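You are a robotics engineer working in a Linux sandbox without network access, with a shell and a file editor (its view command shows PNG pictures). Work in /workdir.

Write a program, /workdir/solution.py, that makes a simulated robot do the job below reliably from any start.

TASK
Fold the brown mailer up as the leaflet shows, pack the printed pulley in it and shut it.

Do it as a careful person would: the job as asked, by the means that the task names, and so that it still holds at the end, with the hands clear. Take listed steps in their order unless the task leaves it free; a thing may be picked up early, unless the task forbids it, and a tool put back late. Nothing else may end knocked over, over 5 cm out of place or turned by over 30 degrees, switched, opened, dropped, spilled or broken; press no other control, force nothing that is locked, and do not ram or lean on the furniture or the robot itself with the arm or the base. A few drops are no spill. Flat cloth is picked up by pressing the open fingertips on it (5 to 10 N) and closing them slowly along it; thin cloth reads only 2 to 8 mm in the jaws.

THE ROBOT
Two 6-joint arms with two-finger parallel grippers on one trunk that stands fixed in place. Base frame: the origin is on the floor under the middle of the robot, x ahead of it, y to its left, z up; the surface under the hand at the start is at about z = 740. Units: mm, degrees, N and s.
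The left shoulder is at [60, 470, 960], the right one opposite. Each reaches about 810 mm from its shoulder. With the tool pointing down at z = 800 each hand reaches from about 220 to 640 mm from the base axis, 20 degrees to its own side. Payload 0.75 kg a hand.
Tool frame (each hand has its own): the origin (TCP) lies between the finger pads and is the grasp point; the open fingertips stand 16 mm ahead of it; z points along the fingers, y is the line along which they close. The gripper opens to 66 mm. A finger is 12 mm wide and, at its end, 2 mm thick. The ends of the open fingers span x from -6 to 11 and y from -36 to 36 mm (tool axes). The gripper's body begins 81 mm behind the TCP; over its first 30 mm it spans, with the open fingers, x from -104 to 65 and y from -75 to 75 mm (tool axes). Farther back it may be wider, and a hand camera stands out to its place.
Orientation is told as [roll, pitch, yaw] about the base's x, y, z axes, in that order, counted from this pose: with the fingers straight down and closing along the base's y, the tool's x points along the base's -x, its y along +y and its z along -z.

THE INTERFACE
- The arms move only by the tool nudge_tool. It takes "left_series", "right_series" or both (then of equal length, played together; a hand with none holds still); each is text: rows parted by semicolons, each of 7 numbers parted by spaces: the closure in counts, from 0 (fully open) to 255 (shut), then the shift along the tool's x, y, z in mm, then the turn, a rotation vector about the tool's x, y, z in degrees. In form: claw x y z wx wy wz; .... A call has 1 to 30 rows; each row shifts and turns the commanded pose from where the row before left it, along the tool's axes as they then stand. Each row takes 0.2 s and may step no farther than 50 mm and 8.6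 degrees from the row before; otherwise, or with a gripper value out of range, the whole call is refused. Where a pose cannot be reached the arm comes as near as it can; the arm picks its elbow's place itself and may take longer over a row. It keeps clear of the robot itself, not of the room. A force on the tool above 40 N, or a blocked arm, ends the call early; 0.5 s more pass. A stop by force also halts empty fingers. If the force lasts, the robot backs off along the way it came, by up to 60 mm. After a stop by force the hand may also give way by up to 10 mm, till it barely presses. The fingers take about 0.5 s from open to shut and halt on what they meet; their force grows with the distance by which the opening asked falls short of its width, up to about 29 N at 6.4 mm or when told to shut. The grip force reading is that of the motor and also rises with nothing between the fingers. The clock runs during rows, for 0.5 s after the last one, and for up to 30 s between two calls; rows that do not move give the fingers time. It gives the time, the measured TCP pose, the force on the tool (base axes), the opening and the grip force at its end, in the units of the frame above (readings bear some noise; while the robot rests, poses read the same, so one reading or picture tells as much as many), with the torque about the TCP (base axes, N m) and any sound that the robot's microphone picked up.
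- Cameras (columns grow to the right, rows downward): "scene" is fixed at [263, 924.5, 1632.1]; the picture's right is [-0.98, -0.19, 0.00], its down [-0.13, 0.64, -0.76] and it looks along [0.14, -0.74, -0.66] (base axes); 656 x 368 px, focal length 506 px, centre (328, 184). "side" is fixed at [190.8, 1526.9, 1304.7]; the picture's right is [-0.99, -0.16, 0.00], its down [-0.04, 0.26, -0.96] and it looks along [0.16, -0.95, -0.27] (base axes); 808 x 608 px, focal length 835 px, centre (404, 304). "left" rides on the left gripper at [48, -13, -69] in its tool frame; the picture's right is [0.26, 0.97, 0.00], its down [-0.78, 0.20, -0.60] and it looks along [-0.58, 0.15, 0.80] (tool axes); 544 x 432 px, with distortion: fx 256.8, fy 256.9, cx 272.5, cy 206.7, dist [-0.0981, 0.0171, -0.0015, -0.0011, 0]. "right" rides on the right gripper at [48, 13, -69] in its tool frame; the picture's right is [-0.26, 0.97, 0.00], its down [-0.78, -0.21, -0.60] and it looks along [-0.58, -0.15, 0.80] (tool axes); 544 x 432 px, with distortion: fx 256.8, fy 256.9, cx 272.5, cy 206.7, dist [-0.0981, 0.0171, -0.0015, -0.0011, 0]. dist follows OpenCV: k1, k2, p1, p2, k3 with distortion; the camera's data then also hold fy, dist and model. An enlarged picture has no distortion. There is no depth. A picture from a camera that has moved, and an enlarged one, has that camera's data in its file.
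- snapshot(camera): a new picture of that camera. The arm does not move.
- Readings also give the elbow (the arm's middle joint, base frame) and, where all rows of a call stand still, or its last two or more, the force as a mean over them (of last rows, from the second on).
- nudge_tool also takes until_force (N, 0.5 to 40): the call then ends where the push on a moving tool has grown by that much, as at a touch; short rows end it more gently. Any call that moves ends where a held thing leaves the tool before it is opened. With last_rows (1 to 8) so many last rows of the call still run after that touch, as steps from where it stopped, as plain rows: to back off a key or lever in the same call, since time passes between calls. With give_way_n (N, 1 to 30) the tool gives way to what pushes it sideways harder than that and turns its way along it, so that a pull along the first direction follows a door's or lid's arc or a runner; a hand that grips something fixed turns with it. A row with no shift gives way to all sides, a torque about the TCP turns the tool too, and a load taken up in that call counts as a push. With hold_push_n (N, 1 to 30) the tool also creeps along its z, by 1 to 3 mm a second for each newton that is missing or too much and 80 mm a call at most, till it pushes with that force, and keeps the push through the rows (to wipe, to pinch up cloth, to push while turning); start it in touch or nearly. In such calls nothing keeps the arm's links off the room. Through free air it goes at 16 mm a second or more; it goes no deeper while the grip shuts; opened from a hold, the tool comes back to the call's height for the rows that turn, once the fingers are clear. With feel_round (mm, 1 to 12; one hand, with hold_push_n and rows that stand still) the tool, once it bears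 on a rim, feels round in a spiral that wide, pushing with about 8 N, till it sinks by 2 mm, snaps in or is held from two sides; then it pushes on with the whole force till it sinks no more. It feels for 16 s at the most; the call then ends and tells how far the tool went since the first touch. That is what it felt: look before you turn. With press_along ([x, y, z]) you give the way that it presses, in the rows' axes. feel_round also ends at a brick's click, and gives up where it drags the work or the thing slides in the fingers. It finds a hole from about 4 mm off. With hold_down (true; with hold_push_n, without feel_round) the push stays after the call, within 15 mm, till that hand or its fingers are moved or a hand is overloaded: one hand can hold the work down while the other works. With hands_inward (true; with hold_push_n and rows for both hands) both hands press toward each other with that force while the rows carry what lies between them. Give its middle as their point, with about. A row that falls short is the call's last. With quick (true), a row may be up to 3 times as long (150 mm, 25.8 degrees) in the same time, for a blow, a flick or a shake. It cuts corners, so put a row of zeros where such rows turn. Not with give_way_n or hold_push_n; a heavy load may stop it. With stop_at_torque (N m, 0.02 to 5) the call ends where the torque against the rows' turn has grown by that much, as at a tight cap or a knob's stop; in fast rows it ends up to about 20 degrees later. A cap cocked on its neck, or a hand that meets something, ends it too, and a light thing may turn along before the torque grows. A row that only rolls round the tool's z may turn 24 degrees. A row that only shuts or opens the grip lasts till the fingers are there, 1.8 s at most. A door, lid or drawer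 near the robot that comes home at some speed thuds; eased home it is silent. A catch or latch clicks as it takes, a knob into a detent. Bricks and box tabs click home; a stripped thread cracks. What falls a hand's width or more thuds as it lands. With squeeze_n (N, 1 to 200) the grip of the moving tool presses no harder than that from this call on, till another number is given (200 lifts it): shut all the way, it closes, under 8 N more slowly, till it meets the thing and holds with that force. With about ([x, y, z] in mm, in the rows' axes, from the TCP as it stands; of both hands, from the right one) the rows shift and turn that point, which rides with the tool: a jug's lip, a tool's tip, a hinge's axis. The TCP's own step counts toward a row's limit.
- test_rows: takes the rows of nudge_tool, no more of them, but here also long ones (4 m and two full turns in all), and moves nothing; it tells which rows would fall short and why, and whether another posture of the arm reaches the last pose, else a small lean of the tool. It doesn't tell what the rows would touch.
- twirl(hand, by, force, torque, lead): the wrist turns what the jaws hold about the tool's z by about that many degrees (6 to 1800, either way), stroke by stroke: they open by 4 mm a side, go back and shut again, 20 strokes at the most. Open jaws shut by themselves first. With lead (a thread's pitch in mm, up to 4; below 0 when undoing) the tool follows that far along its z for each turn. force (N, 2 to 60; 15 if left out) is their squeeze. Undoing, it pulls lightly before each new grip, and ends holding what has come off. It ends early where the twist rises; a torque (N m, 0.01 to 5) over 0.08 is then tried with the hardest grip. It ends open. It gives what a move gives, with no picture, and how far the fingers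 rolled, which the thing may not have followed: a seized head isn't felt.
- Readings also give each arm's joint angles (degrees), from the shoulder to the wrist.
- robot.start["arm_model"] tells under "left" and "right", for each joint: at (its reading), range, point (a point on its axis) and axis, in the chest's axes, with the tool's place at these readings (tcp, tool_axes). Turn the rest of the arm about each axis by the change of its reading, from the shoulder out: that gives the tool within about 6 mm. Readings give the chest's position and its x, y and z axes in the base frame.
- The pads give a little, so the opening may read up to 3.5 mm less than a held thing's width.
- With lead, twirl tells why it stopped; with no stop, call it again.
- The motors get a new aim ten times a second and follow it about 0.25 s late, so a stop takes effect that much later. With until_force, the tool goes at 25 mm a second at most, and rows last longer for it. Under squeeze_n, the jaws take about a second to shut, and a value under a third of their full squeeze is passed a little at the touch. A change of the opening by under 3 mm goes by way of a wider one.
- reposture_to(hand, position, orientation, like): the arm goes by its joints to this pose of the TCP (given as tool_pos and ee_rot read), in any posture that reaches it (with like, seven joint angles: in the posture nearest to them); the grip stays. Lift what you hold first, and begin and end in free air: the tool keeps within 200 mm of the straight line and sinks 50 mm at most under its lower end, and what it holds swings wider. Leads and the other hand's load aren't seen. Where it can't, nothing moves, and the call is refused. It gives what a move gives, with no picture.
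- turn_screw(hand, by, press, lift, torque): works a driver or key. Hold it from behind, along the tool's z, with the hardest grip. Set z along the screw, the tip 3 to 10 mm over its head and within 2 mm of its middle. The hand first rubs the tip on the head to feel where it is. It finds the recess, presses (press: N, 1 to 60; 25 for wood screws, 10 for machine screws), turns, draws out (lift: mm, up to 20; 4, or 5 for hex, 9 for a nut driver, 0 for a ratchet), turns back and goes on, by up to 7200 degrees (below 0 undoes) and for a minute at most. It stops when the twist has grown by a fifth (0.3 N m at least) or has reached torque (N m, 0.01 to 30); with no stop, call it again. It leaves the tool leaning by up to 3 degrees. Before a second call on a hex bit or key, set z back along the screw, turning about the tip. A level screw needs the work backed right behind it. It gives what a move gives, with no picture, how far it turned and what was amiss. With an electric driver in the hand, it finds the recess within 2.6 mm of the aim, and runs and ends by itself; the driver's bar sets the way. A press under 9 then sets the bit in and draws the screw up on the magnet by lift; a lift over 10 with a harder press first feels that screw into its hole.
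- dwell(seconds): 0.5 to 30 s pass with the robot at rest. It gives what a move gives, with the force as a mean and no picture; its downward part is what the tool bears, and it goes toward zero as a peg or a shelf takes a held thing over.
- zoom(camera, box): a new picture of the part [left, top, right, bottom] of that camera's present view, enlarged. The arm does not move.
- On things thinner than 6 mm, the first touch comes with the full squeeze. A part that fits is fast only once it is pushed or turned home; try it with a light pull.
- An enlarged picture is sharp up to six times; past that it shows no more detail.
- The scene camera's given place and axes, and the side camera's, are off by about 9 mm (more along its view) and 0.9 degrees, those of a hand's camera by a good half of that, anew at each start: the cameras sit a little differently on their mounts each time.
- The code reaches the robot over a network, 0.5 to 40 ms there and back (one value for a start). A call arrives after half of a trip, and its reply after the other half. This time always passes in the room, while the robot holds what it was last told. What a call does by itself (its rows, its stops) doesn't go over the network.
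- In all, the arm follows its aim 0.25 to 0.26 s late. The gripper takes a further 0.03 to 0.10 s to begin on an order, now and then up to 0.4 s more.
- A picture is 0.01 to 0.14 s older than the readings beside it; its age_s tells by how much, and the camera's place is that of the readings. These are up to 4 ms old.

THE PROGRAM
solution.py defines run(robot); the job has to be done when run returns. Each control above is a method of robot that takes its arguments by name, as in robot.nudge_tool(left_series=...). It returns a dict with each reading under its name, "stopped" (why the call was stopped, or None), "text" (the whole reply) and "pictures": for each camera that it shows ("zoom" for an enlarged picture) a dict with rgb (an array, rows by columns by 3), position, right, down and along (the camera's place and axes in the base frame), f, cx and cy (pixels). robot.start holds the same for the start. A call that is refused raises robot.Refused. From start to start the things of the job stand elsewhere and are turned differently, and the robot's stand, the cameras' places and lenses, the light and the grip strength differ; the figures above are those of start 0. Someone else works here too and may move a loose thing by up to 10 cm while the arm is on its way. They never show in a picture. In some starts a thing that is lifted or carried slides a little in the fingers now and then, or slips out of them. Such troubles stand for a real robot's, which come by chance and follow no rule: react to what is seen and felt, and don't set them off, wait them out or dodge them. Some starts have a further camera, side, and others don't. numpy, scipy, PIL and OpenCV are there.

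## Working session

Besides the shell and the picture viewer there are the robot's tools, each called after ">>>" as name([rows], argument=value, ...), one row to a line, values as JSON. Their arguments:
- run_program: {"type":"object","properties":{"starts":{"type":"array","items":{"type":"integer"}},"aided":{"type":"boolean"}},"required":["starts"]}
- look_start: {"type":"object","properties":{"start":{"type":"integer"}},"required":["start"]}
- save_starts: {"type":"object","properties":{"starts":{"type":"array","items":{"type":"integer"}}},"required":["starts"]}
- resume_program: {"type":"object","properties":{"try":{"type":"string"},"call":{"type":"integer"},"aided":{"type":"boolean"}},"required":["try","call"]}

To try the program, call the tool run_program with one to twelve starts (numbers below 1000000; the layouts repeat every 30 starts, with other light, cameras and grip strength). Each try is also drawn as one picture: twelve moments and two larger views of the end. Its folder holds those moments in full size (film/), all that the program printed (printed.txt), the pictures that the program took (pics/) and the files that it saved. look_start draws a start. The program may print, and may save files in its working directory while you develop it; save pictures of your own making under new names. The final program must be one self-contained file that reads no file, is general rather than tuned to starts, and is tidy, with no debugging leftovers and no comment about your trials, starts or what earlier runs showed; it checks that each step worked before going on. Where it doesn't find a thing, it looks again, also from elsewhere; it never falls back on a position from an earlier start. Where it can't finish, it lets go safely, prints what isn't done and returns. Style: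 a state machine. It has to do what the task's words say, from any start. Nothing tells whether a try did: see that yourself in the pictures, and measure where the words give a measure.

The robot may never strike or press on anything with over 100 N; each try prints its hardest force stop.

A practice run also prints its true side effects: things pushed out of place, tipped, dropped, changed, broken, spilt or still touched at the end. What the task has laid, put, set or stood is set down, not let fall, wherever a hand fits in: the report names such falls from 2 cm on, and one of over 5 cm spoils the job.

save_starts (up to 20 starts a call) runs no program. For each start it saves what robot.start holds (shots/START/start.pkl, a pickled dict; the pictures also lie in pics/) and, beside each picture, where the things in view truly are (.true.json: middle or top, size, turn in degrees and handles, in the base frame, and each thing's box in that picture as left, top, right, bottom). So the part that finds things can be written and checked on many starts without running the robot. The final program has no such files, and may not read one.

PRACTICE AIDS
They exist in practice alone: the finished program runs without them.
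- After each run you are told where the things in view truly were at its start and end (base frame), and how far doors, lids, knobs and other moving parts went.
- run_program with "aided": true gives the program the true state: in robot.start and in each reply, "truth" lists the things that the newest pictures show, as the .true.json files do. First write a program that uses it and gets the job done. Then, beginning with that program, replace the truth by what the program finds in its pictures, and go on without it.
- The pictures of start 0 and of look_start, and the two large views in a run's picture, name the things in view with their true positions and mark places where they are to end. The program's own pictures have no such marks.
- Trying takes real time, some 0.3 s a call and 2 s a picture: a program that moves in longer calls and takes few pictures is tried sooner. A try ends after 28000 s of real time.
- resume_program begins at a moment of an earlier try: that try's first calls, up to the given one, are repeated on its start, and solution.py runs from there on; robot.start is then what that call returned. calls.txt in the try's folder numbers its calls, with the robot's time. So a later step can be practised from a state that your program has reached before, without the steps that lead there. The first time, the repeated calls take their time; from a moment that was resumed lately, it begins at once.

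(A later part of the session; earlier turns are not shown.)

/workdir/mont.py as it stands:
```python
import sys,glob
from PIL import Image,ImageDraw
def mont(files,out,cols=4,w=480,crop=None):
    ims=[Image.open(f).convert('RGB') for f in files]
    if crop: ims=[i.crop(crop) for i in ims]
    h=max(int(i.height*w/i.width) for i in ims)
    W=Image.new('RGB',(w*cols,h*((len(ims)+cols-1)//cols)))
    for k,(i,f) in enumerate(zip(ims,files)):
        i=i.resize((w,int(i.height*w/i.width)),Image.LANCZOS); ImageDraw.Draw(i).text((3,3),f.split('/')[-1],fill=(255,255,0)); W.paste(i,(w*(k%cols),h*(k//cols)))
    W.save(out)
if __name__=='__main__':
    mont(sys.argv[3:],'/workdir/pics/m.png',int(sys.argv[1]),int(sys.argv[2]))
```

>>> run_program(starts=[810007,810037,810084,810091,810123,810160,810192,810229,810262,810297])

```text
start 810007: the program ran to its end; ended at 1073 s after 527 calls; force stops 0; side effects: none; picture: runs/100_start810007/film.png
truly, at the start (base frame, mm): brown mailer middle [300.0, -136.0, 741.0], turned -117.0 degrees; printed pulley middle [533.0, 20.0, 756.0], turned 121.0 degrees; brown mailer inside top [304.0, -137.0, 743.0], turned -117.0 degrees; brown mailer right lid wing middle [400.0, -294.0, 741.0], turned to 0.0 degrees (shut 90.0, open 0.0); brown mailer right back ear middle [322.0, -268.0, 741.0], turned to 0.0 degrees (shut 90.0, open 0.0); brown mailer left front ear middle [278.0, -3.0, 741.0], turned to -0.0 degrees (shut 90.0, open 0.0); brown mailer lid middle [443.0, -207.0, 741.0], turned to -0.0 degrees (shut 90.0, open 0.0); brown mailer left wall top middle [366.0, -6.0, 741.0], turned to 0.0 degrees (shut 90.0, open 0.0); brown mailer right wall top middle [235.0, -265.0, 741.0], turned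 to 0.0 degrees (shut 90.0, open 0.0); brown mailer right outer wall middle [249.0, -238.0, 741.0], turned to -0.0 degrees (shut 90.0, open 0.0); brown mailer left outer wall middle [352.0, -33.0, 741.0], turned to -0.0 degrees (shut 90.0, open 0.0); brown mailer left inner wall middle [379.0, 20.0, 741.0], turned to 0.0 degrees (shut 90.0, open 0.0); brown mailer right inner wall middle [222.0, -291.0, 741.0], turned to 0.0 degrees (shut 90.0, open 0.0); brown mailer back wall middle [372.0, -172.0, 741.0], turned to -0.0 degrees (shut 90.0, open 0.0); brown mailer tuck flap middle [510.0, -241.0, 741.0], turned to -0.0 degrees (shut 90.0, open 0.0); mailer leaflet middle [561.0, -530.0, 873.0], turned -123.0 degrees
truly, at the end (base frame, mm): brown mailer middle [368.0, -17.0, 741.0], turned -93.0 degrees; printed pulley middle [377.0, -20.0, 755.0], turned -164.0 degrees; brown mailer inside top [372.0, -17.0, 743.0], turned -93.0 degrees; brown mailer left wall top middle [373.0, 68.0, 795.0], turned to 87.8 degrees (shut 90.0, open 0.0); brown mailer right wall top middle [363.0, -102.0, 795.0], turned to 84.9 degrees (shut 90.0, open 0.0); brown mailer left front ear middle [342.0, 70.0, 767.0], turned to 89.5 degrees (shut 90.0, open 0.0); brown mailer left lid wing middle [372.0, 59.0, 773.0], turned to 92.2 degrees (shut 90.0, open 0.0); brown mailer left outer wall middle [373.0, 71.0, 768.0], turned to 89.5 degrees (shut 90.0, open 0.0); brown mailer left inner wall middle [373.0, 64.0, 769.0], turned to 91.4 degrees (shut 90.0, open 0.0); brown mailer right front ear middle [332.0, -100.0, 767.0], turned to 89.5 degrees (shut 90.0, open 0.0); brown mailer right lid wing middle [363.0, -93.0, 773.0], turned to 91.1 degrees (shut 90.0, open 0.0); brown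 mailer right outer wall middle [362.0, -105.0, 768.0], turned to 89.5 degrees (shut 90.0, open 0.0); brown mailer right inner wall middle [363.0, -98.0, 769.0], turned to 94.3 degrees (shut 90.0, open 0.0); brown mailer left back ear middle [403.0, 66.0, 766.0], turned to 89.5 degrees (shut 90.0, open 0.0); brown mailer right back ear middle [392.0, -104.0, 766.0], turned to 89.5 degrees (shut 90.0, open 0.0); brown mailer lid middle [368.0, -17.0, 792.0], turned to 91.0 degrees (shut 90.0, open 0.0)
truly, parts that move: brown mailer right lid wing turns from 90 (shut) to 0 (open) degrees: 0 at the start, -10 to 153.2 on the way, 91.1 at the end; brown mailer right back ear turns from 90 (shut) to 0 (open) degrees: 0 at the start, -22.7 to 143.8 on the way, 89.5 at the end; brown mailer left front ear turns from 90 (shut) to 0 (open) degrees: -0 at the start, -2.9 to 147 on the way, 89.5 at the end; brown mailer lid turns from 90 (shut) to 0 (open) degrees: -0 at the start, -0.1 to 91.1 on the way, 91 at the end; brown mailer left wall top turns from 90 (shut) to 0 (open) degrees: 0 at the start, -0.8 to 89.1 on the way, 87.8 at the end; brown mailer right wall top turns from 90 (shut) to 0 (open) degrees: 0 at the start, -1.2 to 94.3 on the way, 84.9 at the end; brown mailer right outer wall turns from 90 (shut) to 0 (open) degrees: -0 at the start, -0.1 to 90.6 on the way, 89.5 at the end; brown mailer left outer wall turns from 90 (shut) to 0 (open) degrees: -0 at the start, -0.1 to 90.5 on the way, 89.5 at the end
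The mailer is folded and shut, with the pulley in it.

start 810037: the program ran to its end; ended at 1057 s after 494 calls; force stops 0; side effects: none; picture: runs/100_start810037/film.png
truly, at the start (base frame, mm): brown mailer middle [300.0, -136.0, 741.0], turned -117.0 degrees; printed pulley middle [533.0, 20.0, 756.0], turned 121.0 degrees; brown mailer inside top [304.0, -137.0, 743.0], turned -117.0 degrees; brown mailer back wall middle [372.0, -172.0, 741.0], turned to -0.0 degrees (shut 90.0, open 0.0); brown mailer right back ear middle [322.0, -268.0, 741.0], turned to 0.0 degrees (shut 90.0, open 0.0); brown mailer right lid wing middle [400.0, -294.0, 741.0], turned to 0.0 degrees (shut 90.0, open 0.0); brown mailer lid middle [443.0, -207.0, 741.0], turned to -0.0 degrees (shut 90.0, open 0.0); brown mailer right outer wall middle [249.0, -238.0, 741.0], turned to -0.0 degrees (shut 90.0, open 0.0); brown mailer right wall top middle [235.0, -265.0, 741.0], turned to 0.0 degrees (shut 90.0, open 0.0); brown mailer right inner wall middle [222.0, -291.0, 741.0], turned to 0.0 degrees (shut 90.0, open 0.0); brown mailer tuck flap middle [510.0, -241.0, 741.0], turned to -0.0 degrees (shut 90.0, open 0.0); brown mailer left back ear middle [420.0, -74.0, 741.0], turned to 0.0 degrees (shut 90.0, open 0.0); brown mailer left lid wing middle [487.0, -122.0, 741.0], turned to 0.0 degrees (shut 90.0, open 0.0); brown mailer right front ear middle [181.0, -197.0, 741.0], turned to -0.0 degrees (shut 90.0, open 0.0); brown mailer front wall middle [229.0, -100.0, 741.0], turned to 0.0 degrees (shut 90.0, open 0.0); brown mailer left outer wall middle [352.0, -33.0, 741.0], turned to -0.0 degrees (shut 90.0, open 0.0)
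truly, at the end (base frame, mm): brown mailer middle [363.0, -20.0, 741.0], turned -94.0 degrees; printed pulley middle [370.0, -22.0, 755.0], turned -166.0 degrees; brown mailer inside top [367.0, -20.0, 743.0], turned -94.0 degrees; brown mailer left wall top middle [369.0, 65.0, 795.0], turned to 87.0 degrees (shut 90.0, open 0.0); brown mailer right wall top middle [357.0, -105.0, 794.0], turned to 92.8 degrees (shut 90.0, open 0.0); brown mailer left front ear middle [338.0, 67.0, 767.0], turned to 89.5 degrees (shut 90.0, open 0.0); brown mailer left lid wing middle [368.0, 56.0, 773.0], turned to 92.3 degrees (shut 90.0, open 0.0); brown mailer left outer wall middle [369.0, 68.0, 768.0], turned to 89.5 degrees (shut 90.0, open 0.0); brown mailer right front ear middle [326.0, -103.0, 767.0], turned to 89.5 degrees (shut 90.0, open 0.0); brown mailer left inner wall middle [369.0, 61.0, 769.0], turned to 92.2 degrees (shut 90.0, open 0.0); brown mailer right lid wing middle [357.0, -97.0, 773.0], turned to 89.9 degrees (shut 90.0, open 0.0); brown mailer right outer wall middle [356.0, -108.0, 768.0], turned to 89.5 degrees (shut 90.0, open 0.0); brown mailer right inner wall middle [357.0, -101.0, 768.0], turned to 86.4 degrees (shut 90.0, open 0.0); brown mailer left back ear middle [399.0, 63.0, 766.0], turned to 89.5 degrees (shut 90.0, open 0.0); brown mailer right back ear middle [386.0, -107.0, 766.0], turned to 89.5 degrees (shut 90.0, open 0.0); brown mailer lid middle [363.0, -20.0, 792.0], turned to 91.0 degrees (shut 90.0, open 0.0)
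truly, parts that move: brown mailer back wall turns from 90 (shut) to 0 (open) degrees: -0 at the start, -0 to 91.5 on the way, 91.4 at the end; brown mailer right back ear turns from 90 (shut) to 0 (open) degrees: 0 at the start, -24.2 to 144.1 on the way, 89.5 at the end; brown mailer right lid wing turns from 90 (shut) to 0 (open) degrees: 0 at the start, -9.4 to 151.1 on the way, 89.9 at the end; brown mailer lid turns from 90 (shut) to 0 (open) degrees: -0 at the start, -0.1 to 91.1 on the way, 91 at the end; brown mailer right outer wall turns from 90 (shut) to 0 (open) degrees: -0 at the start, -2.2 to 90.5 on the way, 89.5 at the end; brown mailer right wall top turns from 90 (shut) to 0 (open) degrees: 0 at the start, -1.1 to 95.9 on the way, 92.8 at the end; brown mailer right inner wall turns from 90 (shut) to 0 (open) degrees: 0 at the start, 0 to 111.2 on the way, 86.4 at the end; brown mailer tuck flap turns from 90 (shut) to 0 (open) degrees: -0 at the start, -13.5 to 123.2 on the way, 88.5 at the end
The mailer is folded and shut, with the pulley in it.

start 810084: the program ran to its end; ended at 1118 s after 549 calls; force stops 0; side effects: none; picture: runs/100_start810084/film.png
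truly, at the start (base frame, mm): brown mailer middle [330.0, -137.0, 741.0], turned -133.0 degrees; printed pulley middle [589.0, -88.0, 756.0], turned -164.0 degrees; brown mailer inside top [333.0, -139.0, 743.0], turned -133.0 degrees; brown mailer right lid wing middle [382.0, -317.0, 741.0], turned to 0.0 degrees (shut 90.0, open 0.0); brown mailer right back ear middle [314.0, -270.0, 741.0], turned to 0.0 degrees (shut 90.0, open 0.0); brown mailer lid middle [447.0, -245.0, 741.0], turned to -0.0 degrees (shut 90.0, open 0.0); brown mailer back wall middle [389.0, -192.0, 741.0], turned to -0.0 degrees (shut 90.0, open 0.0); brown mailer tuck flap middle [502.0, -297.0, 741.0], turned to -0.0 degrees (shut 90.0, open 0.0); brown mailer left front ear middle [346.0, -3.0, 741.0], turned to -0.0 degrees (shut 90.0, open 0.0); brown mailer right outer wall middle [252.0, -221.0, 741.0], turned to -0.0 degrees (shut 90.0, open 0.0); brown mailer right wall top middle [232.0, -243.0, 741.0], turned to 0.0 degrees (shut 90.0, open 0.0); brown mailer right inner wall middle [212.0, -264.0, 741.0], turned to 0.0 degrees (shut 90.0, open 0.0); brown mailer front wall middle [272.0, -82.0, 741.0], turned to 0.0 degrees (shut 90.0, open 0.0); brown mailer left lid wing middle [513.0, -176.0, 741.0], turned to 0.0 degrees (shut 90.0, open 0.0); brown mailer left outer wall middle [409.0, -53.0, 741.0], turned to -0.0 degrees (shut 90.0, open 0.0); brown mailer left wall top middle [429.0, -31.0, 741.0], turned to 0.0 degrees (shut 90.0, open 0.0)
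truly, at the end (base frame, mm): brown mailer middle [380.0, -34.0, 741.0], turned -103.0 degrees; printed pulley middle [386.0, -33.0, 755.0], turned 122.0 degrees; brown mailer inside top [384.0, -35.0, 743.0], turned -103.0 degrees; brown mailer left wall top middle [399.0, 49.0, 795.0], turned to 86.7 degrees (shut 90.0, open 0.0); brown mailer right wall top middle [361.0, -117.0, 794.0], turned to 93.0 degrees (shut 90.0, open 0.0); brown mailer left front ear middle [368.0, 56.0, 767.0], turned to 89.5 degrees (shut 90.0, open 0.0); brown mailer left lid wing middle [397.0, 40.0, 773.0], turned to 93.3 degrees (shut 90.0, open 0.0); brown mailer left outer wall middle [399.0, 52.0, 768.0], turned to 89.5 degrees (shut 90.0, open 0.0); brown mailer left inner wall middle [398.0, 45.0, 769.0], turned to 92.5 degrees (shut 90.0, open 0.0); brown mailer right front ear middle [331.0, -110.0, 767.0], turned to 89.5 degrees (shut 90.0, open 0.0); brown mailer right outer wall middle [361.0, -121.0, 768.0], turned to 89.5 degrees (shut 90.0, open 0.0); brown mailer right lid wing middle [363.0, -109.0, 773.0], turned to 91.8 degrees (shut 90.0, open 0.0); brown mailer right inner wall middle [362.0, -114.0, 768.0], turned to 86.2 degrees (shut 90.0, open 0.0); brown mailer left back ear middle [428.0, 42.0, 766.0], turned to 89.5 degrees (shut 90.0, open 0.0); brown mailer right back ear middle [390.0, -124.0, 766.0], turned to 89.5 degrees (shut 90.0, open 0.0); brown mailer lid middle [380.0, -34.0, 792.0], turned to 91.0 degrees (shut 90.0, open 0.0)
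truly, parts that move: brown mailer right lid wing turns from 90 (shut) to 0 (open) degrees: 0 at the start, -9.8 to 154.1 on the way, 91.8 at the end; brown mailer right back ear turns from 90 (shut) to 0 (open) degrees: 0 at the start, -27.8 to 141.7 on the way, 89.5 at the end; brown mailer lid turns from 90 (shut) to 0 (open) degrees: -0 at the start, -0.2 to 91.1 on the way, 91 at the end; brown mailer back wall turns from 90 (shut) to 0 (open) degrees: -0 at the start, -0 to 91.5 on the way, 91.4 at the end; brown mailer tuck flap turns from 90 (shut) to 0 (open) degrees: -0 at the start, -16.6 to 124.7 on the way, 88.5 at the end; brown mailer left front ear turns from 90 (shut) to 0 (open) degrees: -0 at the start, -17.9 to 146.3 on the way, 89.5 at the end; brown mailer right outer wall turns from 90 (shut) to 0 (open) degrees: -0 at the start, -0.1 to 90.5 on the way, 89.5 at the end; brown mailer right wall top turns from 90 (shut) to 0 (open) degrees: 0 at the start, -1.1 to 98.4 on the way, 93 at the end
The mailer is folded and shut, with the pulley in it.

start 810091: the program ran to its end; ended at 952 s after 468 calls; force stops 0; side effects: none; picture: runs/100_start810091/film.png
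truly, at the start (base frame, mm): brown mailer middle [393.0, 18.0, 741.0], turned -96.0 degrees; printed pulley middle [562.0, 301.0, 756.0], turned 72.0 degrees; brown mailer inside top [397.0, 17.0, 743.0], turned -96.0 degrees; order tray middle [562.0, 301.0, 745.0], turned 72.0 degrees; brown mailer left inner wall middle [410.0, 191.0, 741.0], turned to 0.0 degrees (shut 90.0, open 0.0); brown mailer right front ear middle [304.0, -83.0, 741.0], turned to -0.0 degrees (shut 90.0, open 0.0); brown mailer right outer wall middle [382.0, -97.0, 741.0], turned to -0.0 degrees (shut 90.0, open 0.0); brown mailer right wall top middle [379.0, -127.0, 741.0], turned to 0.0 degrees (shut 90.0, open 0.0); brown mailer left wall top middle [407.0, 162.0, 741.0], turned to 0.0 degrees (shut 90.0, open 0.0); brown mailer right inner wall middle [376.0, -156.0, 741.0], turned to 0.0 degrees (shut 90.0, open 0.0); brown mailer left outer wall middle [404.0, 132.0, 741.0], turned to -0.0 degrees (shut 90.0, open 0.0); brown mailer front wall middle [313.0, 25.0, 741.0], turned to 0.0 degrees (shut 90.0, open 0.0); brown mailer right back ear middle [461.0, -98.0, 741.0], turned to 0.0 degrees (shut 90.0, open 0.0); brown mailer left back ear middle [482.0, 118.0, 741.0], turned to 0.0 degrees (shut 90.0, open 0.0); brown mailer left front ear middle [325.0, 133.0, 741.0], turned to -0.0 degrees (shut 90.0, open 0.0); brown mailer back wall middle [473.0, 10.0, 741.0], turned to -0.0 degrees (shut 90.0, open 0.0)
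truly, at the end (base frame, mm): brown mailer middle [372.0, -14.0, 741.0], turned -96.0 degrees; printed pulley middle [378.0, -15.0, 755.0], turned -1.0 degrees; brown mailer inside top [376.0, -14.0, 743.0], turned -96.0 degrees; brown mailer left wall top middle [381.0, 71.0, 795.0], turned to 86.8 degrees (shut 90.0, open 0.0); brown mailer right wall top middle [363.0, -99.0, 794.0], turned to 92.8 degrees (shut 90.0, open 0.0); brown mailer left front ear middle [350.0, 74.0, 767.0], turned to 89.5 degrees (shut 90.0, open 0.0); brown mailer left lid wing middle [380.0, 61.0, 773.0], turned to 93.6 degrees (shut 90.0, open 0.0); brown mailer left outer wall middle [381.0, 74.0, 768.0], turned to 89.5 degrees (shut 90.0, open 0.0); brown mailer right front ear middle [332.0, -96.0, 767.0], turned to 89.5 degrees (shut 90.0, open 0.0); brown mailer left inner wall middle [380.0, 67.0, 769.0], turned to 92.4 degrees (shut 90.0, open 0.0); brown mailer right outer wall middle [363.0, -102.0, 768.0], turned to 89.5 degrees (shut 90.0, open 0.0); brown mailer right lid wing middle [364.0, -90.0, 773.0], turned to 91.3 degrees (shut 90.0, open 0.0); brown mailer right inner wall middle [364.0, -95.0, 768.0], turned to 86.4 degrees (shut 90.0, open 0.0); brown mailer left back ear middle [410.0, 68.0, 766.0], turned to 89.5 degrees (shut 90.0, open 0.0); brown mailer right back ear middle [393.0, -102.0, 766.0], turned to 89.5 degrees (shut 90.0, open 0.0); brown mailer lid middle [372.0, -14.0, 792.0], turned to 91.0 degrees (shut 90.0, open 0.0)
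truly, parts that move: brown mailer left inner wall turns from 90 (shut) to 0 (open) degrees: 0 at the start, 0 to 109.8 on the way, 92.4 at the end; brown mailer right front ear turns from 90 (shut) to 0 (open) degrees: -0 at the start, -11.7 to 147 on the way, 89.5 at the end; brown mailer right outer wall turns from 90 (shut) to 0 (open) degrees: -0 at the start, -0.1 to 90.5 on the way, 89.5 at the end; brown mailer right wall top turns from 90 (shut) to 0 (open) degrees: 0 at the start, -1.1 to 98.4 on the way, 92.8 at the end; brown mailer left wall top turns from 90 (shut) to 0 (open) degrees: 0 at the start, -1 to 97.9 on the way, 86.8 at the end; brown mailer right inner wall turns from 90 (shut) to 0 (open) degrees: 0 at the start, 0 to 109.3 on the way, 86.4 at the end; brown mailer left outer wall turns from 90 (shut) to 0 (open) degrees: -0 at the start, -1.1 to 90.5 on the way, 89.5 at the end; brown mailer front wall turns from 90 (shut) to 0 (open) degrees: 0 at the start, 0 to 140.3 on the way, 88.9 at the end
The mailer is folded and shut, with the pulley in it.

start 810123: the program ran to its end; ended at 1018 s after 496 calls; force stops 0; side effects: none; picture: runs/100_start810123/film.png
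truly, at the start (base frame, mm): brown mailer middle [394.0, -90.0, 741.0], turned -95.0 degrees; printed pulley middle [688.0, 227.0, 756.0], turned 58.0 degrees; brown mailer inside top [398.0, -91.0, 743.0], turned -95.0 degrees; brown mailer right outer wall middle [384.0, -205.0, 741.0], turned to -0.0 degrees (shut 90.0, open 0.0); brown mailer right wall top middle [382.0, -235.0, 741.0], turned to 0.0 degrees (shut 90.0, open 0.0); brown mailer right front ear middle [306.0, -192.0, 741.0], turned to -0.0 degrees (shut 90.0, open 0.0); brown mailer right back ear middle [464.0, -205.0, 741.0], turned to 0.0 degrees (shut 90.0, open 0.0); brown mailer right inner wall middle [379.0, -264.0, 741.0], turned to 0.0 degrees (shut 90.0, open 0.0); brown mailer front wall middle [314.0, -84.0, 741.0], turned to 0.0 degrees (shut 90.0, open 0.0); brown mailer back wall middle [475.0, -97.0, 741.0], turned to -0.0 degrees (shut 90.0, open 0.0); brown mailer right lid wing middle [546.0, -200.0, 741.0], turned to 0.0 degrees (shut 90.0, open 0.0); brown mailer lid middle [553.0, -104.0, 741.0], turned to -0.0 degrees (shut 90.0, open 0.0); brown mailer left outer wall middle [404.0, 24.0, 741.0], turned to -0.0 degrees (shut 90.0, open 0.0); brown mailer left front ear middle [325.0, 24.0, 741.0], turned to -0.0 degrees (shut 90.0, open 0.0); brown mailer left back ear middle [482.0, 11.0, 741.0], turned to 0.0 degrees (shut 90.0, open 0.0); brown mailer left wall top middle [407.0, 54.0, 741.0], turned to 0.0 degrees (shut 90.0, open 0.0)
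truly, at the end (base frame, mm): brown mailer middle [380.0, -26.0, 741.0], turned -93.0 degrees; printed pulley middle [388.0, -27.0, 755.0], turned 75.0 degrees; brown mailer inside top [384.0, -26.0, 743.0], turned -93.0 degrees; brown mailer left wall top middle [385.0, 59.0, 795.0], turned to 88.0 degrees (shut 90.0, open 0.0); brown mailer right wall top middle [375.0, -111.0, 794.0], turned to 93.1 degrees (shut 90.0, open 0.0); brown mailer left front ear middle [354.0, 61.0, 767.0], turned to 89.5 degrees (shut 90.0, open 0.0); brown mailer right front ear middle [344.0, -109.0, 767.0], turned to 89.5 degrees (shut 90.0, open 0.0); brown mailer left outer wall middle [385.0, 63.0, 768.0], turned to 89.5 degrees (shut 90.0, open 0.0); brown mailer left lid wing middle [385.0, 50.0, 773.0], turned to 92.9 degrees (shut 90.0, open 0.0); brown mailer left inner wall middle [385.0, 55.0, 769.0], turned to 91.2 degrees (shut 90.0, open 0.0); brown mailer right lid wing middle [376.0, -102.0, 773.0], turned to 91.1 degrees (shut 90.0, open 0.0); brown mailer right outer wall middle [375.0, -114.0, 768.0], turned to 89.5 degrees (shut 90.0, open 0.0); brown mailer right inner wall middle [376.0, -107.0, 768.0], turned to 86.1 degrees (shut 90.0, open 0.0); brown mailer left back ear middle [415.0, 57.0, 766.0], turned to 89.5 degrees (shut 90.0, open 0.0); brown mailer right back ear middle [405.0, -112.0, 766.0], turned to 89.5 degrees (shut 90.0, open 0.0); brown mailer lid middle [380.0, -26.0, 792.0], turned to 91.0 degrees (shut 90.0, open 0.0)
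truly, parts that move: brown mailer right outer wall turns from 90 (shut) to 0 (open) degrees: -0 at the start, -0.2 to 90.5 on the way, 89.5 at the end; brown mailer right wall top turns from 90 (shut) to 0 (open) degrees: 0 at the start, -1 to 98.3 on the way, 93.1 at the end; brown mailer right front ear turns from 90 (shut) to 0 (open) degrees: -0 at the start, -23.7 to 150.5 on the way, 89.5 at the end; brown mailer right back ear turns from 90 (shut) to 0 (open) degrees: 0 at the start, -28.1 to 144.3 on the way, 89.5 at the end; brown mailer right inner wall turns from 90 (shut) to 0 (open) degrees: 0 at the start, 0 to 109.3 on the way, 86.1 at the end; brown mailer front wall turns from 90 (shut) to 0 (open) degrees: 0 at the start, 0 to 144.7 on the way, 89 at the end; brown mailer back wall turns from 90 (shut) to 0 (open) degrees: -0 at the start, -0 to 91.5 on the way, 91.4 at the end; brown mailer right lid wing turns from 90 (shut) to 0 (open) degrees: 0 at the start, -8.6 to 153 on the way, 91.1 at the end
The mailer is folded and shut, with the pulley in it.

start 810160: the program ran to its end; ended at 1006 s after 506 calls; force stops 0; side effects: none; picture: runs/100_start810160/film.png
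truly, at the start (base frame, mm): brown mailer middle [298.0, 44.0, 741.0], turned -87.0 degrees; printed pulley middle [494.0, 281.0, 756.0], turned 41.0 degrees; brown mailer inside top [302.0, 45.0, 743.0], turned -87.0 degrees; brown mailer right back ear middle [384.0, -59.0, 741.0], turned to 0.0 degrees (shut 90.0, open 0.0); brown mailer back wall middle [379.0, 49.0, 741.0], turned to -0.0 degrees (shut 90.0, open 0.0); brown mailer right outer wall middle [305.0, -71.0, 741.0], turned to -0.0 degrees (shut 90.0, open 0.0); brown mailer right wall top middle [307.0, -100.0, 741.0], turned to 0.0 degrees (shut 90.0, open 0.0); brown mailer right lid wing middle [464.0, -42.0, 741.0], turned to 0.0 degrees (shut 90.0, open 0.0); brown mailer lid middle [458.0, 54.0, 741.0], turned to -0.0 degrees (shut 90.0, open 0.0); brown mailer right inner wall middle [309.0, -130.0, 741.0], turned to 0.0 degrees (shut 90.0, open 0.0); brown mailer right front ear middle [226.0, -69.0, 741.0], turned to -0.0 degrees (shut 90.0, open 0.0); brown mailer front wall middle [218.0, 40.0, 741.0], turned to -0.0 degrees (shut 90.0, open 0.0); brown mailer left back ear middle [371.0, 157.0, 741.0], turned to 0.0 degrees (shut 90.0, open 0.0); brown mailer left outer wall middle [292.0, 159.0, 741.0], turned to -0.0 degrees (shut 90.0, open 0.0); brown mailer left lid wing middle [453.0, 150.0, 741.0], turned to 0.0 degrees (shut 90.0, open 0.0); brown mailer tuck flap middle [533.0, 58.0, 741.0], turned to -0.0 degrees (shut 90.0, open 0.0)
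truly, at the end (base frame, mm): brown mailer middle [354.0, -28.0, 741.0], turned -94.0 degrees; printed pulley middle [363.0, -30.0, 755.0], turned -52.0 degrees; brown mailer inside top [358.0, -28.0, 743.0], turned -94.0 degrees; brown mailer left wall top middle [360.0, 58.0, 795.0], turned to 86.8 degrees (shut 90.0, open 0.0); brown mailer right wall top middle [348.0, -113.0, 795.0], turned to 86.6 degrees (shut 90.0, open 0.0); brown mailer left front ear middle [329.0, 60.0, 767.0], turned to 89.5 degrees (shut 90.0, open 0.0); brown mailer right front ear middle [318.0, -110.0, 767.0], turned to 89.5 degrees (shut 90.0, open 0.0); brown mailer left lid wing middle [359.0, 48.0, 773.0], turned to 93.5 degrees (shut 90.0, open 0.0); brown mailer left outer wall middle [360.0, 61.0, 768.0], turned to 89.5 degrees (shut 90.0, open 0.0); brown mailer left inner wall middle [360.0, 54.0, 769.0], turned to 92.5 degrees (shut 90.0, open 0.0); brown mailer right outer wall middle [348.0, -116.0, 768.0], turned to 89.5 degrees (shut 90.0, open 0.0); brown mailer right lid wing middle [349.0, -104.0, 773.0], turned to 91.4 degrees (shut 90.0, open 0.0); brown mailer right inner wall middle [349.0, -109.0, 769.0], turned to 92.6 degrees (shut 90.0, open 0.0); brown mailer left back ear middle [390.0, 55.0, 766.0], turned to 89.5 degrees (shut 90.0, open 0.0); brown mailer right back ear middle [378.0, -114.0, 766.0], turned to 89.5 degrees (shut 90.0, open 0.0); brown mailer lid middle [354.0, -28.0, 792.0], turned to 91.0 degrees (shut 90.0, open 0.0)
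truly, parts that move: brown mailer right back ear turns from 90 (shut) to 0 (open) degrees: 0 at the start, -24.6 to 139.8 on the way, 89.5 at the end; brown mailer back wall turns from 90 (shut) to 0 (open) degrees: -0 at the start, -0 to 91.5 on the way, 91.4 at the end; brown mailer right outer wall turns from 90 (shut) to 0 (open) degrees: -0 at the start, -0.1 to 90.6 on the way, 89.5 at the end; brown mailer right wall top turns from 90 (shut) to 0 (open) degrees: 0 at the start, -1.2 to 97.4 on the way, 86.6 at the end; brown mailer right lid wing turns from 90 (shut) to 0 (open) degrees: 0 at the start, -8.4 to 153.5 on the way, 91.4 at the end; brown mailer lid turns from 90 (shut) to 0 (open) degrees: -0 at the start, -0.1 to 91.1 on the way, 91 at the end; brown mailer right inner wall turns from 90 (shut) to 0 (open) degrees: 0 at the start, 0 to 110.7 on the way, 92.6 at the end; brown mailer right front ear turns from 90 (shut) to 0 (open) degrees: -0 at the start, -18 to 149.5 on the way, 89.5 at the end
The mailer is folded and shut, with the pulley in it.

start 810192: the program ran to its end; ended at 998 s after 493 calls; force stops 0; side effects: none; picture: runs/100_start810192/film.png
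truly, at the start (base frame, mm): brown mailer middle [352.0, 64.0, 741.0], turned -81.0 degrees; printed pulley middle [443.0, 292.0, 756.0], turned -129.0 degrees; brown mailer inside top [356.0, 65.0, 743.0], turned -81.0 degrees; order tray middle [443.0, 292.0, 745.0], turned -129.0 degrees; brown mailer left inner wall middle [325.0, 236.0, 741.0], turned to 0.0 degrees (shut 90.0, open 0.0); brown mailer left wall top middle [329.0, 207.0, 741.0], turned to 0.0 degrees (shut 90.0, open 0.0); brown mailer right outer wall middle [370.0, -49.0, 741.0], turned to -0.0 degrees (shut 90.0, open 0.0); brown mailer right wall top middle [375.0, -79.0, 741.0], turned to 0.0 degrees (shut 90.0, open 0.0); brown mailer right inner wall middle [379.0, -108.0, 741.0], turned to 0.0 degrees (shut 90.0, open 0.0); brown mailer right front ear middle [291.0, -55.0, 741.0], turned to -0.0 degrees (shut 90.0, open 0.0); brown mailer left back ear middle [413.0, 184.0, 741.0], turned to 0.0 degrees (shut 90.0, open 0.0); brown mailer left outer wall middle [334.0, 178.0, 741.0], turned to -0.0 degrees (shut 90.0, open 0.0); brown mailer right back ear middle [447.0, -31.0, 741.0], turned to 0.0 degrees (shut 90.0, open 0.0); brown mailer left lid wing middle [496.0, 184.0, 741.0], turned to 0.0 degrees (shut 90.0, open 0.0); brown mailer front wall middle [273.0, 52.0, 741.0], turned to 0.0 degrees (shut 90.0, open 0.0); brown mailer left front ear middle [257.0, 159.0, 741.0], turned to -0.0 degrees (shut 90.0, open 0.0)
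truly, at the end (base frame, mm): brown mailer middle [374.0, -15.0, 741.0], turned -92.0 degrees; printed pulley middle [380.0, -19.0, 755.0], turned 137.0 degrees; brown mailer inside top [378.0, -15.0, 743.0], turned -92.0 degrees; brown mailer left wall top middle [377.0, 71.0, 795.0], turned to 86.6 degrees (shut 90.0, open 0.0); brown mailer right wall top middle [372.0, -100.0, 794.0], turned to 91.3 degrees (shut 90.0, open 0.0); brown mailer left front ear middle [346.0, 71.0, 767.0], turned to 89.5 degrees (shut 90.0, open 0.0); brown mailer left lid wing middle [377.0, 62.0, 773.0], turned to 91.0 degrees (shut 90.0, open 0.0); brown mailer left outer wall middle [377.0, 74.0, 768.0], turned to 89.5 degrees (shut 90.0, open 0.0); brown mailer left inner wall middle [377.0, 67.0, 769.0], turned to 92.6 degrees (shut 90.0, open 0.0); brown mailer right front ear middle [341.0, -99.0, 767.0], turned to 89.5 degrees (shut 90.0, open 0.0); brown mailer right outer wall middle [371.0, -103.0, 768.0], turned to 89.5 degrees (shut 90.0, open 0.0); brown mailer right lid wing middle [372.0, -91.0, 773.0], turned to 91.2 degrees (shut 90.0, open 0.0); brown mailer right inner wall middle [372.0, -96.0, 768.0], turned to 87.9 degrees (shut 90.0, open 0.0); brown mailer left back ear middle [407.0, 70.0, 766.0], turned to 89.5 degrees (shut 90.0, open 0.0); brown mailer right back ear middle [401.0, -101.0, 766.0], turned to 89.5 degrees (shut 90.0, open 0.0); brown mailer lid middle [375.0, -15.0, 792.0], turned to 91.0 degrees (shut 90.0, open 0.0)
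truly, parts that move: brown mailer left inner wall turns from 90 (shut) to 0 (open) degrees: 0 at the start, 0 to 109.1 on the way, 92.6 at the end; brown mailer left wall top turns from 90 (shut) to 0 (open) degrees: 0 at the start, -1 to 98.2 on the way, 86.6 at the end; brown mailer right outer wall turns from 90 (shut) to 0 (open) degrees: -0 at the start, -0.1 to 90.5 on the way, 89.5 at the end; brown mailer right wall top turns from 90 (shut) to 0 (open) degrees: 0 at the start, -0.9 to 98.6 on the way, 91.3 at the end; brown mailer right inner wall turns from 90 (shut) to 0 (open) degrees: 0 at the start, 0 to 110.2 on the way, 87.9 at the end; brown mailer right front ear turns from 90 (shut) to 0 (open) degrees: -0 at the start, -23 to 147.3 on the way, 89.5 at the end; brown mailer left back ear turns from 90 (shut) to 0 (open) degrees: 0 at the start, -31.9 to 144.5 on the way, 89.5 at the end; brown mailer left outer wall turns from 90 (shut) to 0 (open) degrees: -0 at the start, -0.8 to 90.5 on the way, 89.5 at the end
The mailer is folded and shut, with the pulley in it.

start 810229: the program ran to its end; ended at 1055 s after 516 calls; force stops 0; side effects: none; picture: runs/100_start810229/film.png
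truly, at the start (base frame, mm): brown mailer middle [362.0, -54.0, 741.0], turned -87.0 degrees; printed pulley middle [619.0, 280.0, 756.0], turned -22.0 degrees; brown mailer inside top [366.0, -54.0, 743.0], turned -87.0 degrees; brown mailer right front ear middle [288.0, -166.0, 741.0], turned to -0.0 degrees (shut 90.0, open 0.0); brown mailer right outer wall middle [368.0, -169.0, 741.0], turned to -0.0 degrees (shut 90.0, open 0.0); brown mailer front wall middle [282.0, -58.0, 741.0], turned to 0.0 degrees (shut 90.0, open 0.0); brown mailer right wall top middle [369.0, -199.0, 741.0], turned to 0.0 degrees (shut 90.0, open 0.0); brown mailer right inner wall middle [370.0, -228.0, 741.0], turned to 0.0 degrees (shut 90.0, open 0.0); brown mailer right back ear middle [446.0, -159.0, 741.0], turned to 0.0 degrees (shut 90.0, open 0.0); brown mailer back wall middle [443.0, -50.0, 741.0], turned to -0.0 degrees (shut 90.0, open 0.0); brown mailer left front ear middle [278.0, 51.0, 741.0], turned to -0.0 degrees (shut 90.0, open 0.0); brown mailer left outer wall middle [357.0, 61.0, 741.0], turned to -0.0 degrees (shut 90.0, open 0.0); brown mailer right lid wing middle [527.0, -143.0, 741.0], turned to 0.0 degrees (shut 90.0, open 0.0); brown mailer lid middle [521.0, -46.0, 741.0], turned to -0.0 degrees (shut 90.0, open 0.0); brown mailer left back ear middle [436.0, 58.0, 741.0], turned to 0.0 degrees (shut 90.0, open 0.0); brown mailer left wall top middle [355.0, 91.0, 741.0], turned to 0.0 degrees (shut 90.0, open 0.0)
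truly, at the end (base frame, mm): brown mailer middle [370.0, -13.0, 741.0], turned -94.0 degrees; printed pulley middle [375.0, -15.0, 755.0], turned 40.0 degrees; brown mailer inside top [374.0, -13.0, 743.0], turned -94.0 degrees; brown mailer left wall top middle [376.0, 72.0, 795.0], turned to 87.4 degrees (shut 90.0, open 0.0); brown mailer right wall top middle [363.0, -98.0, 794.0], turned to 93.0 degrees (shut 90.0, open 0.0); brown mailer left front ear middle [346.0, 74.0, 767.0], turned to 89.5 degrees (shut 90.0, open 0.0); brown mailer right front ear middle [333.0, -95.0, 767.0], turned to 89.5 degrees (shut 90.0, open 0.0); brown mailer left outer wall middle [376.0, 76.0, 768.0], turned to 89.5 degrees (shut 90.0, open 0.0); brown mailer left lid wing middle [378.0, 64.0, 773.0], turned to 91.0 degrees (shut 90.0, open 0.0); brown mailer left inner wall middle [376.0, 69.0, 769.0], turned to 91.8 degrees (shut 90.0, open 0.0); brown mailer right outer wall middle [363.0, -101.0, 768.0], turned to 89.5 degrees (shut 90.0, open 0.0); brown mailer right lid wing middle [367.0, -90.0, 773.0], turned to 90.4 degrees (shut 90.0, open 0.0); brown mailer right inner wall middle [364.0, -94.0, 768.0], turned to 86.2 degrees (shut 90.0, open 0.0); brown mailer left back ear middle [407.0, 70.0, 767.0], turned to 89.4 degrees (shut 90.0, open 0.0); brown mailer right back ear middle [395.0, -100.0, 767.0], turned to 89.4 degrees (shut 90.0, open 0.0); brown mailer lid middle [373.0, -13.0, 792.0], turned to 94.0 degrees (shut 90.0, open 0.0)
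truly, parts that move: brown mailer right front ear turns from 90 (shut) to 0 (open) degrees: -0 at the start, -21.1 to 150.5 on the way, 89.5 at the end; brown mailer right outer wall turns from 90 (shut) to 0 (open) degrees: -0 at the start, -0.2 to 90.5 on the way, 89.5 at the end; brown mailer front wall turns from 90 (shut) to 0 (open) degrees: 0 at the start, 0 to 143.8 on the way, 90.4 at the end; brown mailer right wall top turns from 90 (shut) to 0 (open) degrees: 0 at the start, -1 to 96.9 on the way, 93 at the end; brown mailer right inner wall turns from 90 (shut) to 0 (open) degrees: 0 at the start, 0 to 109.2 on the way, 86.2 at the end; brown mailer right back ear turns from 90 (shut) to 0 (open) degrees: 0 at the start, -27.8 to 142.5 on the way, 89.4 at the end; brown mailer back wall turns from 90 (shut) to 0 (open) degrees: -0 at the start, -0 to 91.5 on the way, 88.4 at the end; brown mailer left front ear turns from 90 (shut) to 0 (open) degrees: -0 at the start, -22.4 to 146.9 on the way, 89.5 at the end
The mailer is folded and shut, with the pulley in it.

start 810262: the program ran to its end; ended at 953 s after 469 calls; force stops 0; side effects: none; picture: runs/100_start810262/film.png
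truly, at the start (base frame, mm): brown mailer middle [347.0, 40.0, 741.0], turned -71.0 degrees; printed pulley middle [471.0, 317.0, 756.0], turned 126.0 degrees; brown mailer inside top [351.0, 41.0, 743.0], turned -71.0 degrees; brown mailer front wall middle [271.0, 14.0, 741.0], turned to -0.0 degrees (shut 90.0, open 0.0); brown mailer right outer wall middle [384.0, -69.0, 741.0], turned to -0.0 degrees (shut 90.0, open 0.0); brown mailer right front ear middle [307.0, -88.0, 741.0], turned to -0.0 degrees (shut 90.0, open 0.0); brown mailer back wall middle [423.0, 66.0, 741.0], turned to -0.0 degrees (shut 90.0, open 0.0); brown mailer right wall top middle [394.0, -97.0, 741.0], turned to 0.0 degrees (shut 90.0, open 0.0); brown mailer right back ear middle [457.0, -37.0, 741.0], turned to 0.0 degrees (shut 90.0, open 0.0); brown mailer right inner wall middle [403.0, -125.0, 741.0], turned to 0.0 degrees (shut 90.0, open 0.0); brown mailer left outer wall middle [310.0, 149.0, 741.0], turned to 0.0 degrees (shut 90.0, open 0.0); brown mailer left front ear middle [237.0, 117.0, 741.0], turned to -0.0 degrees (shut 90.0, open 0.0); brown mailer left back ear middle [387.0, 168.0, 741.0], turned to 0.0 degrees (shut 90.0, open 0.0); brown mailer lid middle [498.0, 91.0, 741.0], turned to -0.0 degrees (shut 90.0, open 0.0); brown mailer left wall top middle [300.0, 177.0, 741.0], turned to 0.0 degrees (shut 90.0, open 0.0); brown mailer right lid wing middle [530.0, 1.0, 741.0], turned to 0.0 degrees (shut 90.0, open 0.0)
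truly, at the end (base frame, mm): brown mailer middle [371.0, -13.0, 741.0], turned -89.0 degrees; printed pulley middle [381.0, -14.0, 755.0], turned 41.0 degrees; brown mailer inside top [375.0, -13.0, 743.0], turned -89.0 degrees; brown mailer left wall top middle [369.0, 72.0, 795.0], turned to 87.2 degrees (shut 90.0, open 0.0); brown mailer right wall top middle [372.0, -98.0, 794.0], turned to 92.9 degrees (shut 90.0, open 0.0); brown mailer left front ear middle [338.0, 71.0, 767.0], turned to 89.5 degrees (shut 90.0, open 0.0); brown mailer left lid wing middle [369.0, 63.0, 773.0], turned to 92.0 degrees (shut 90.0, open 0.0); brown mailer left outer wall middle [369.0, 75.0, 768.0], turned to 89.5 degrees (shut 90.0, open 0.0); brown mailer left inner wall middle [369.0, 68.0, 769.0], turned to 92.0 degrees (shut 90.0, open 0.0); brown mailer right front ear middle [341.0, -99.0, 767.0], turned to 89.5 degrees (shut 90.0, open 0.0); brown mailer left back ear middle [399.0, 72.0, 766.0], turned to 89.5 degrees (shut 90.0, open 0.0); brown mailer right outer wall middle [372.0, -102.0, 768.0], turned to 89.5 degrees (shut 90.0, open 0.0); brown mailer right lid wing middle [372.0, -89.0, 773.0], turned to 92.6 degrees (shut 90.0, open 0.0); brown mailer right inner wall middle [372.0, -95.0, 768.0], turned to 86.4 degrees (shut 90.0, open 0.0); brown mailer lid middle [371.0, -13.0, 792.0], turned to 91.0 degrees (shut 90.0, open 0.0); brown mailer right back ear middle [402.0, -98.0, 766.0], turned to 89.5 degrees (shut 90.0, open 0.0)
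truly, parts that move: brown mailer front wall turns from 90 (shut) to 0 (open) degrees: -0 at the start, -0 to 142.1 on the way, 89 at the end; brown mailer right outer wall turns from 90 (shut) to 0 (open) degrees: -0 at the start, -0.4 to 90.5 on the way, 89.5 at the end; brown mailer right front ear turns from 90 (shut) to 0 (open) degrees: -0 at the start, -16.3 to 151.6 on the way, 89.5 at the end; brown mailer back wall turns from 90 (shut) to 0 (open) degrees: -0 at the start, -0 to 91.5 on the way, 91.4 at the end; brown mailer right wall top turns from 90 (shut) to 0 (open) degrees: 0 at the start, -1.2 to 98.1 on the way, 92.9 at the end; brown mailer right back ear turns from 90 (shut) to 0 (open) degrees: 0 at the start, -28.2 to 144.1 on the way, 89.5 at the end; brown mailer right inner wall turns from 90 (shut) to 0 (open) degrees: 0 at the start, 0 to 110.3 on the way, 86.4 at the end; brown mailer left outer wall turns from 90 (shut) to 0 (open) degrees: 0 at the start, -1.2 to 90.5 on the way, 89.5 at the end
The mailer is folded and shut, with the pulley in it.

start 810297: the program ran to its end; ended at 1026 s after 513 calls; force stops 0; side effects: none; picture: runs/100_start810297/film.png
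truly, at the start (base frame, mm): brown mailer middle [310.0, -33.0, 741.0], turned -74.0 degrees; printed pulley middle [479.0, 302.0, 756.0], turned -27.0 degrees; brown mailer inside top [313.0, -32.0, 743.0], turned -74.0 degrees; brown mailer left inner wall middle [261.0, 134.0, 741.0], turned to 0.0 degrees (shut 90.0, open 0.0); brown mailer left back ear middle [355.0, 93.0, 741.0], turned to 0.0 degrees (shut 90.0, open 0.0); brown mailer left wall top middle [269.0, 106.0, 741.0], turned to 0.0 degrees (shut 90.0, open 0.0); order tray middle [479.0, 302.0, 745.0], turned -27.0 degrees; brown mailer front wall middle [232.0, -56.0, 741.0], turned to 0.0 degrees (shut 90.0, open 0.0); brown mailer left lid wing middle [437.0, 104.0, 741.0], turned to 0.0 degrees (shut 90.0, open 0.0); brown mailer left outer wall middle [278.0, 77.0, 741.0], turned to -0.0 degrees (shut 90.0, open 0.0); brown mailer back wall middle [387.0, -11.0, 741.0], turned to -0.0 degrees (shut 90.0, open 0.0); brown mailer right outer wall middle [341.0, -144.0, 741.0], turned to -0.0 degrees (shut 90.0, open 0.0); brown mailer right front ear middle [264.0, -160.0, 741.0], turned to -0.0 degrees (shut 90.0, open 0.0); brown mailer left front ear middle [203.0, 49.0, 741.0], turned to -0.0 degrees (shut 90.0, open 0.0); brown mailer right wall top middle [350.0, -173.0, 741.0], turned to 0.0 degrees (shut 90.0, open 0.0); brown mailer right back ear middle [416.0, -116.0, 741.0], turned to 0.0 degrees (shut 90.0, open 0.0)
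truly, at the end (base frame, mm): brown mailer middle [367.0, -9.0, 741.0], turned -90.0 degrees; printed pulley middle [377.0, -11.0, 755.0], turned -112.0 degrees; brown mailer inside top [371.0, -9.0, 743.0], turned -90.0 degrees; brown mailer left wall top middle [367.0, 76.0, 795.0], turned to 86.8 degrees (shut 90.0, open 0.0); brown mailer right wall top middle [366.0, -94.0, 794.0], turned to 93.0 degrees (shut 90.0, open 0.0); brown mailer left front ear middle [337.0, 76.0, 767.0], turned to 89.5 degrees (shut 90.0, open 0.0); brown mailer left lid wing middle [367.0, 67.0, 773.0], turned to 92.9 degrees (shut 90.0, open 0.0); brown mailer left outer wall middle [367.0, 79.0, 768.0], turned to 89.5 degrees (shut 90.0, open 0.0); brown mailer left inner wall middle [367.0, 72.0, 769.0], turned to 92.4 degrees (shut 90.0, open 0.0); brown mailer right front ear middle [335.0, -94.0, 767.0], turned to 89.5 degrees (shut 90.0, open 0.0); brown mailer right outer wall middle [366.0, -98.0, 768.0], turned to 89.5 degrees (shut 90.0, open 0.0); brown mailer right lid wing middle [366.0, -86.0, 773.0], turned to 92.0 degrees (shut 90.0, open 0.0); brown mailer left back ear middle [397.0, 76.0, 766.0], turned to 89.5 degrees (shut 90.0, open 0.0); brown mailer right inner wall middle [366.0, -91.0, 768.0], turned to 86.2 degrees (shut 90.0, open 0.0); brown mailer right back ear middle [396.0, -95.0, 766.0], turned to 89.5 degrees (shut 90.0, open 0.0); brown mailer lid middle [367.0, -9.0, 792.0], turned to 91.0 degrees (shut 90.0, open 0.0)
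truly, parts that move: brown mailer left inner wall turns from 90 (shut) to 0 (open) degrees: 0 at the start, 0 to 110.4 on the way, 92.4 at the end; brown mailer left back ear turns from 90 (shut) to 0 (open) degrees: 0 at the start, -27.9 to 146.3 on the way, 89.5 at the end; brown mailer left wall top turns from 90 (shut) to 0 (open) degrees: 0 at the start, -0.8 to 97.6 on the way, 86.8 at the end; brown mailer front wall turns from 90 (shut) to 0 (open) degrees: 0 at the start, 0 to 140.2 on the way, 88.9 at the end; brown mailer left lid wing turns from 90 (shut) to 0 (open) degrees: 0 at the start, -0.6 to 155.9 on the way, 92.9 at the end; brown mailer left outer wall turns from 90 (shut) to 0 (open) degrees: -0 at the start, -1.3 to 90.5 on the way, 89.5 at the end; brown mailer back wall turns from 90 (shut) to 0 (open) degrees: -0 at the start, -0 to 91.5 on the way, 91.4 at the end; brown mailer right outer wall turns from 90 (shut) to 0 (open) degrees: -0 at the start, -0.1 to 90.5 on the way, 89.5 at the end
The mailer is folded and shut, with the pulley in it.
```

```bash
cd /workdir; cmp solution.py dev/old/v66/final.py && echo final-in-place; for s in 810229 810262; do ls runs/100_start$s/pics/*.png | tail -2; done > /tmp/l; cat /tmp/l; python3 mont.py 2 544 $(cat /tmp/l); tail -12 runs/100_start810229/calls.txt | tr '\n' ';'; grep -c dwell runs/100_*/calls.txt
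```

```text
final-in-place
runs/100_start810229/pics/567_left.png
runs/100_start810229/pics/568_right.png
runs/100_start810262/pics/518_left.png
runs/100_start810262/pics/519_right.png
505 1030.3 s nudge_tool;506 1031.2 s nudge_tool;507 1032.0 s nudge_tool;508 1032.7 s nudge_tool;509 1033.4 s nudge_tool;510 1034.4 s nudge_tool;511 1044.9 s dwell;512 1048.5 s nudge_tool;513 1050.8 s nudge_tool;514 1054.8 s nudge_tool;515 1054.8 s snapshot;516 1054.9 s snapshot;runs/100_start810007/calls.txt:13
runs/100_start810037/calls.txt:14
runs/100_start810084/calls.txt:12
runs/100_start810091/calls.txt:13
runs/100_start810123/calls.txt:12
runs/100_start810160/calls.txt:13
runs/100_start810192/calls.txt:12
runs/100_start810229/calls.txt:13
runs/100_start810262/calls.txt:12
runs/100_start810297/calls.txt:11
```

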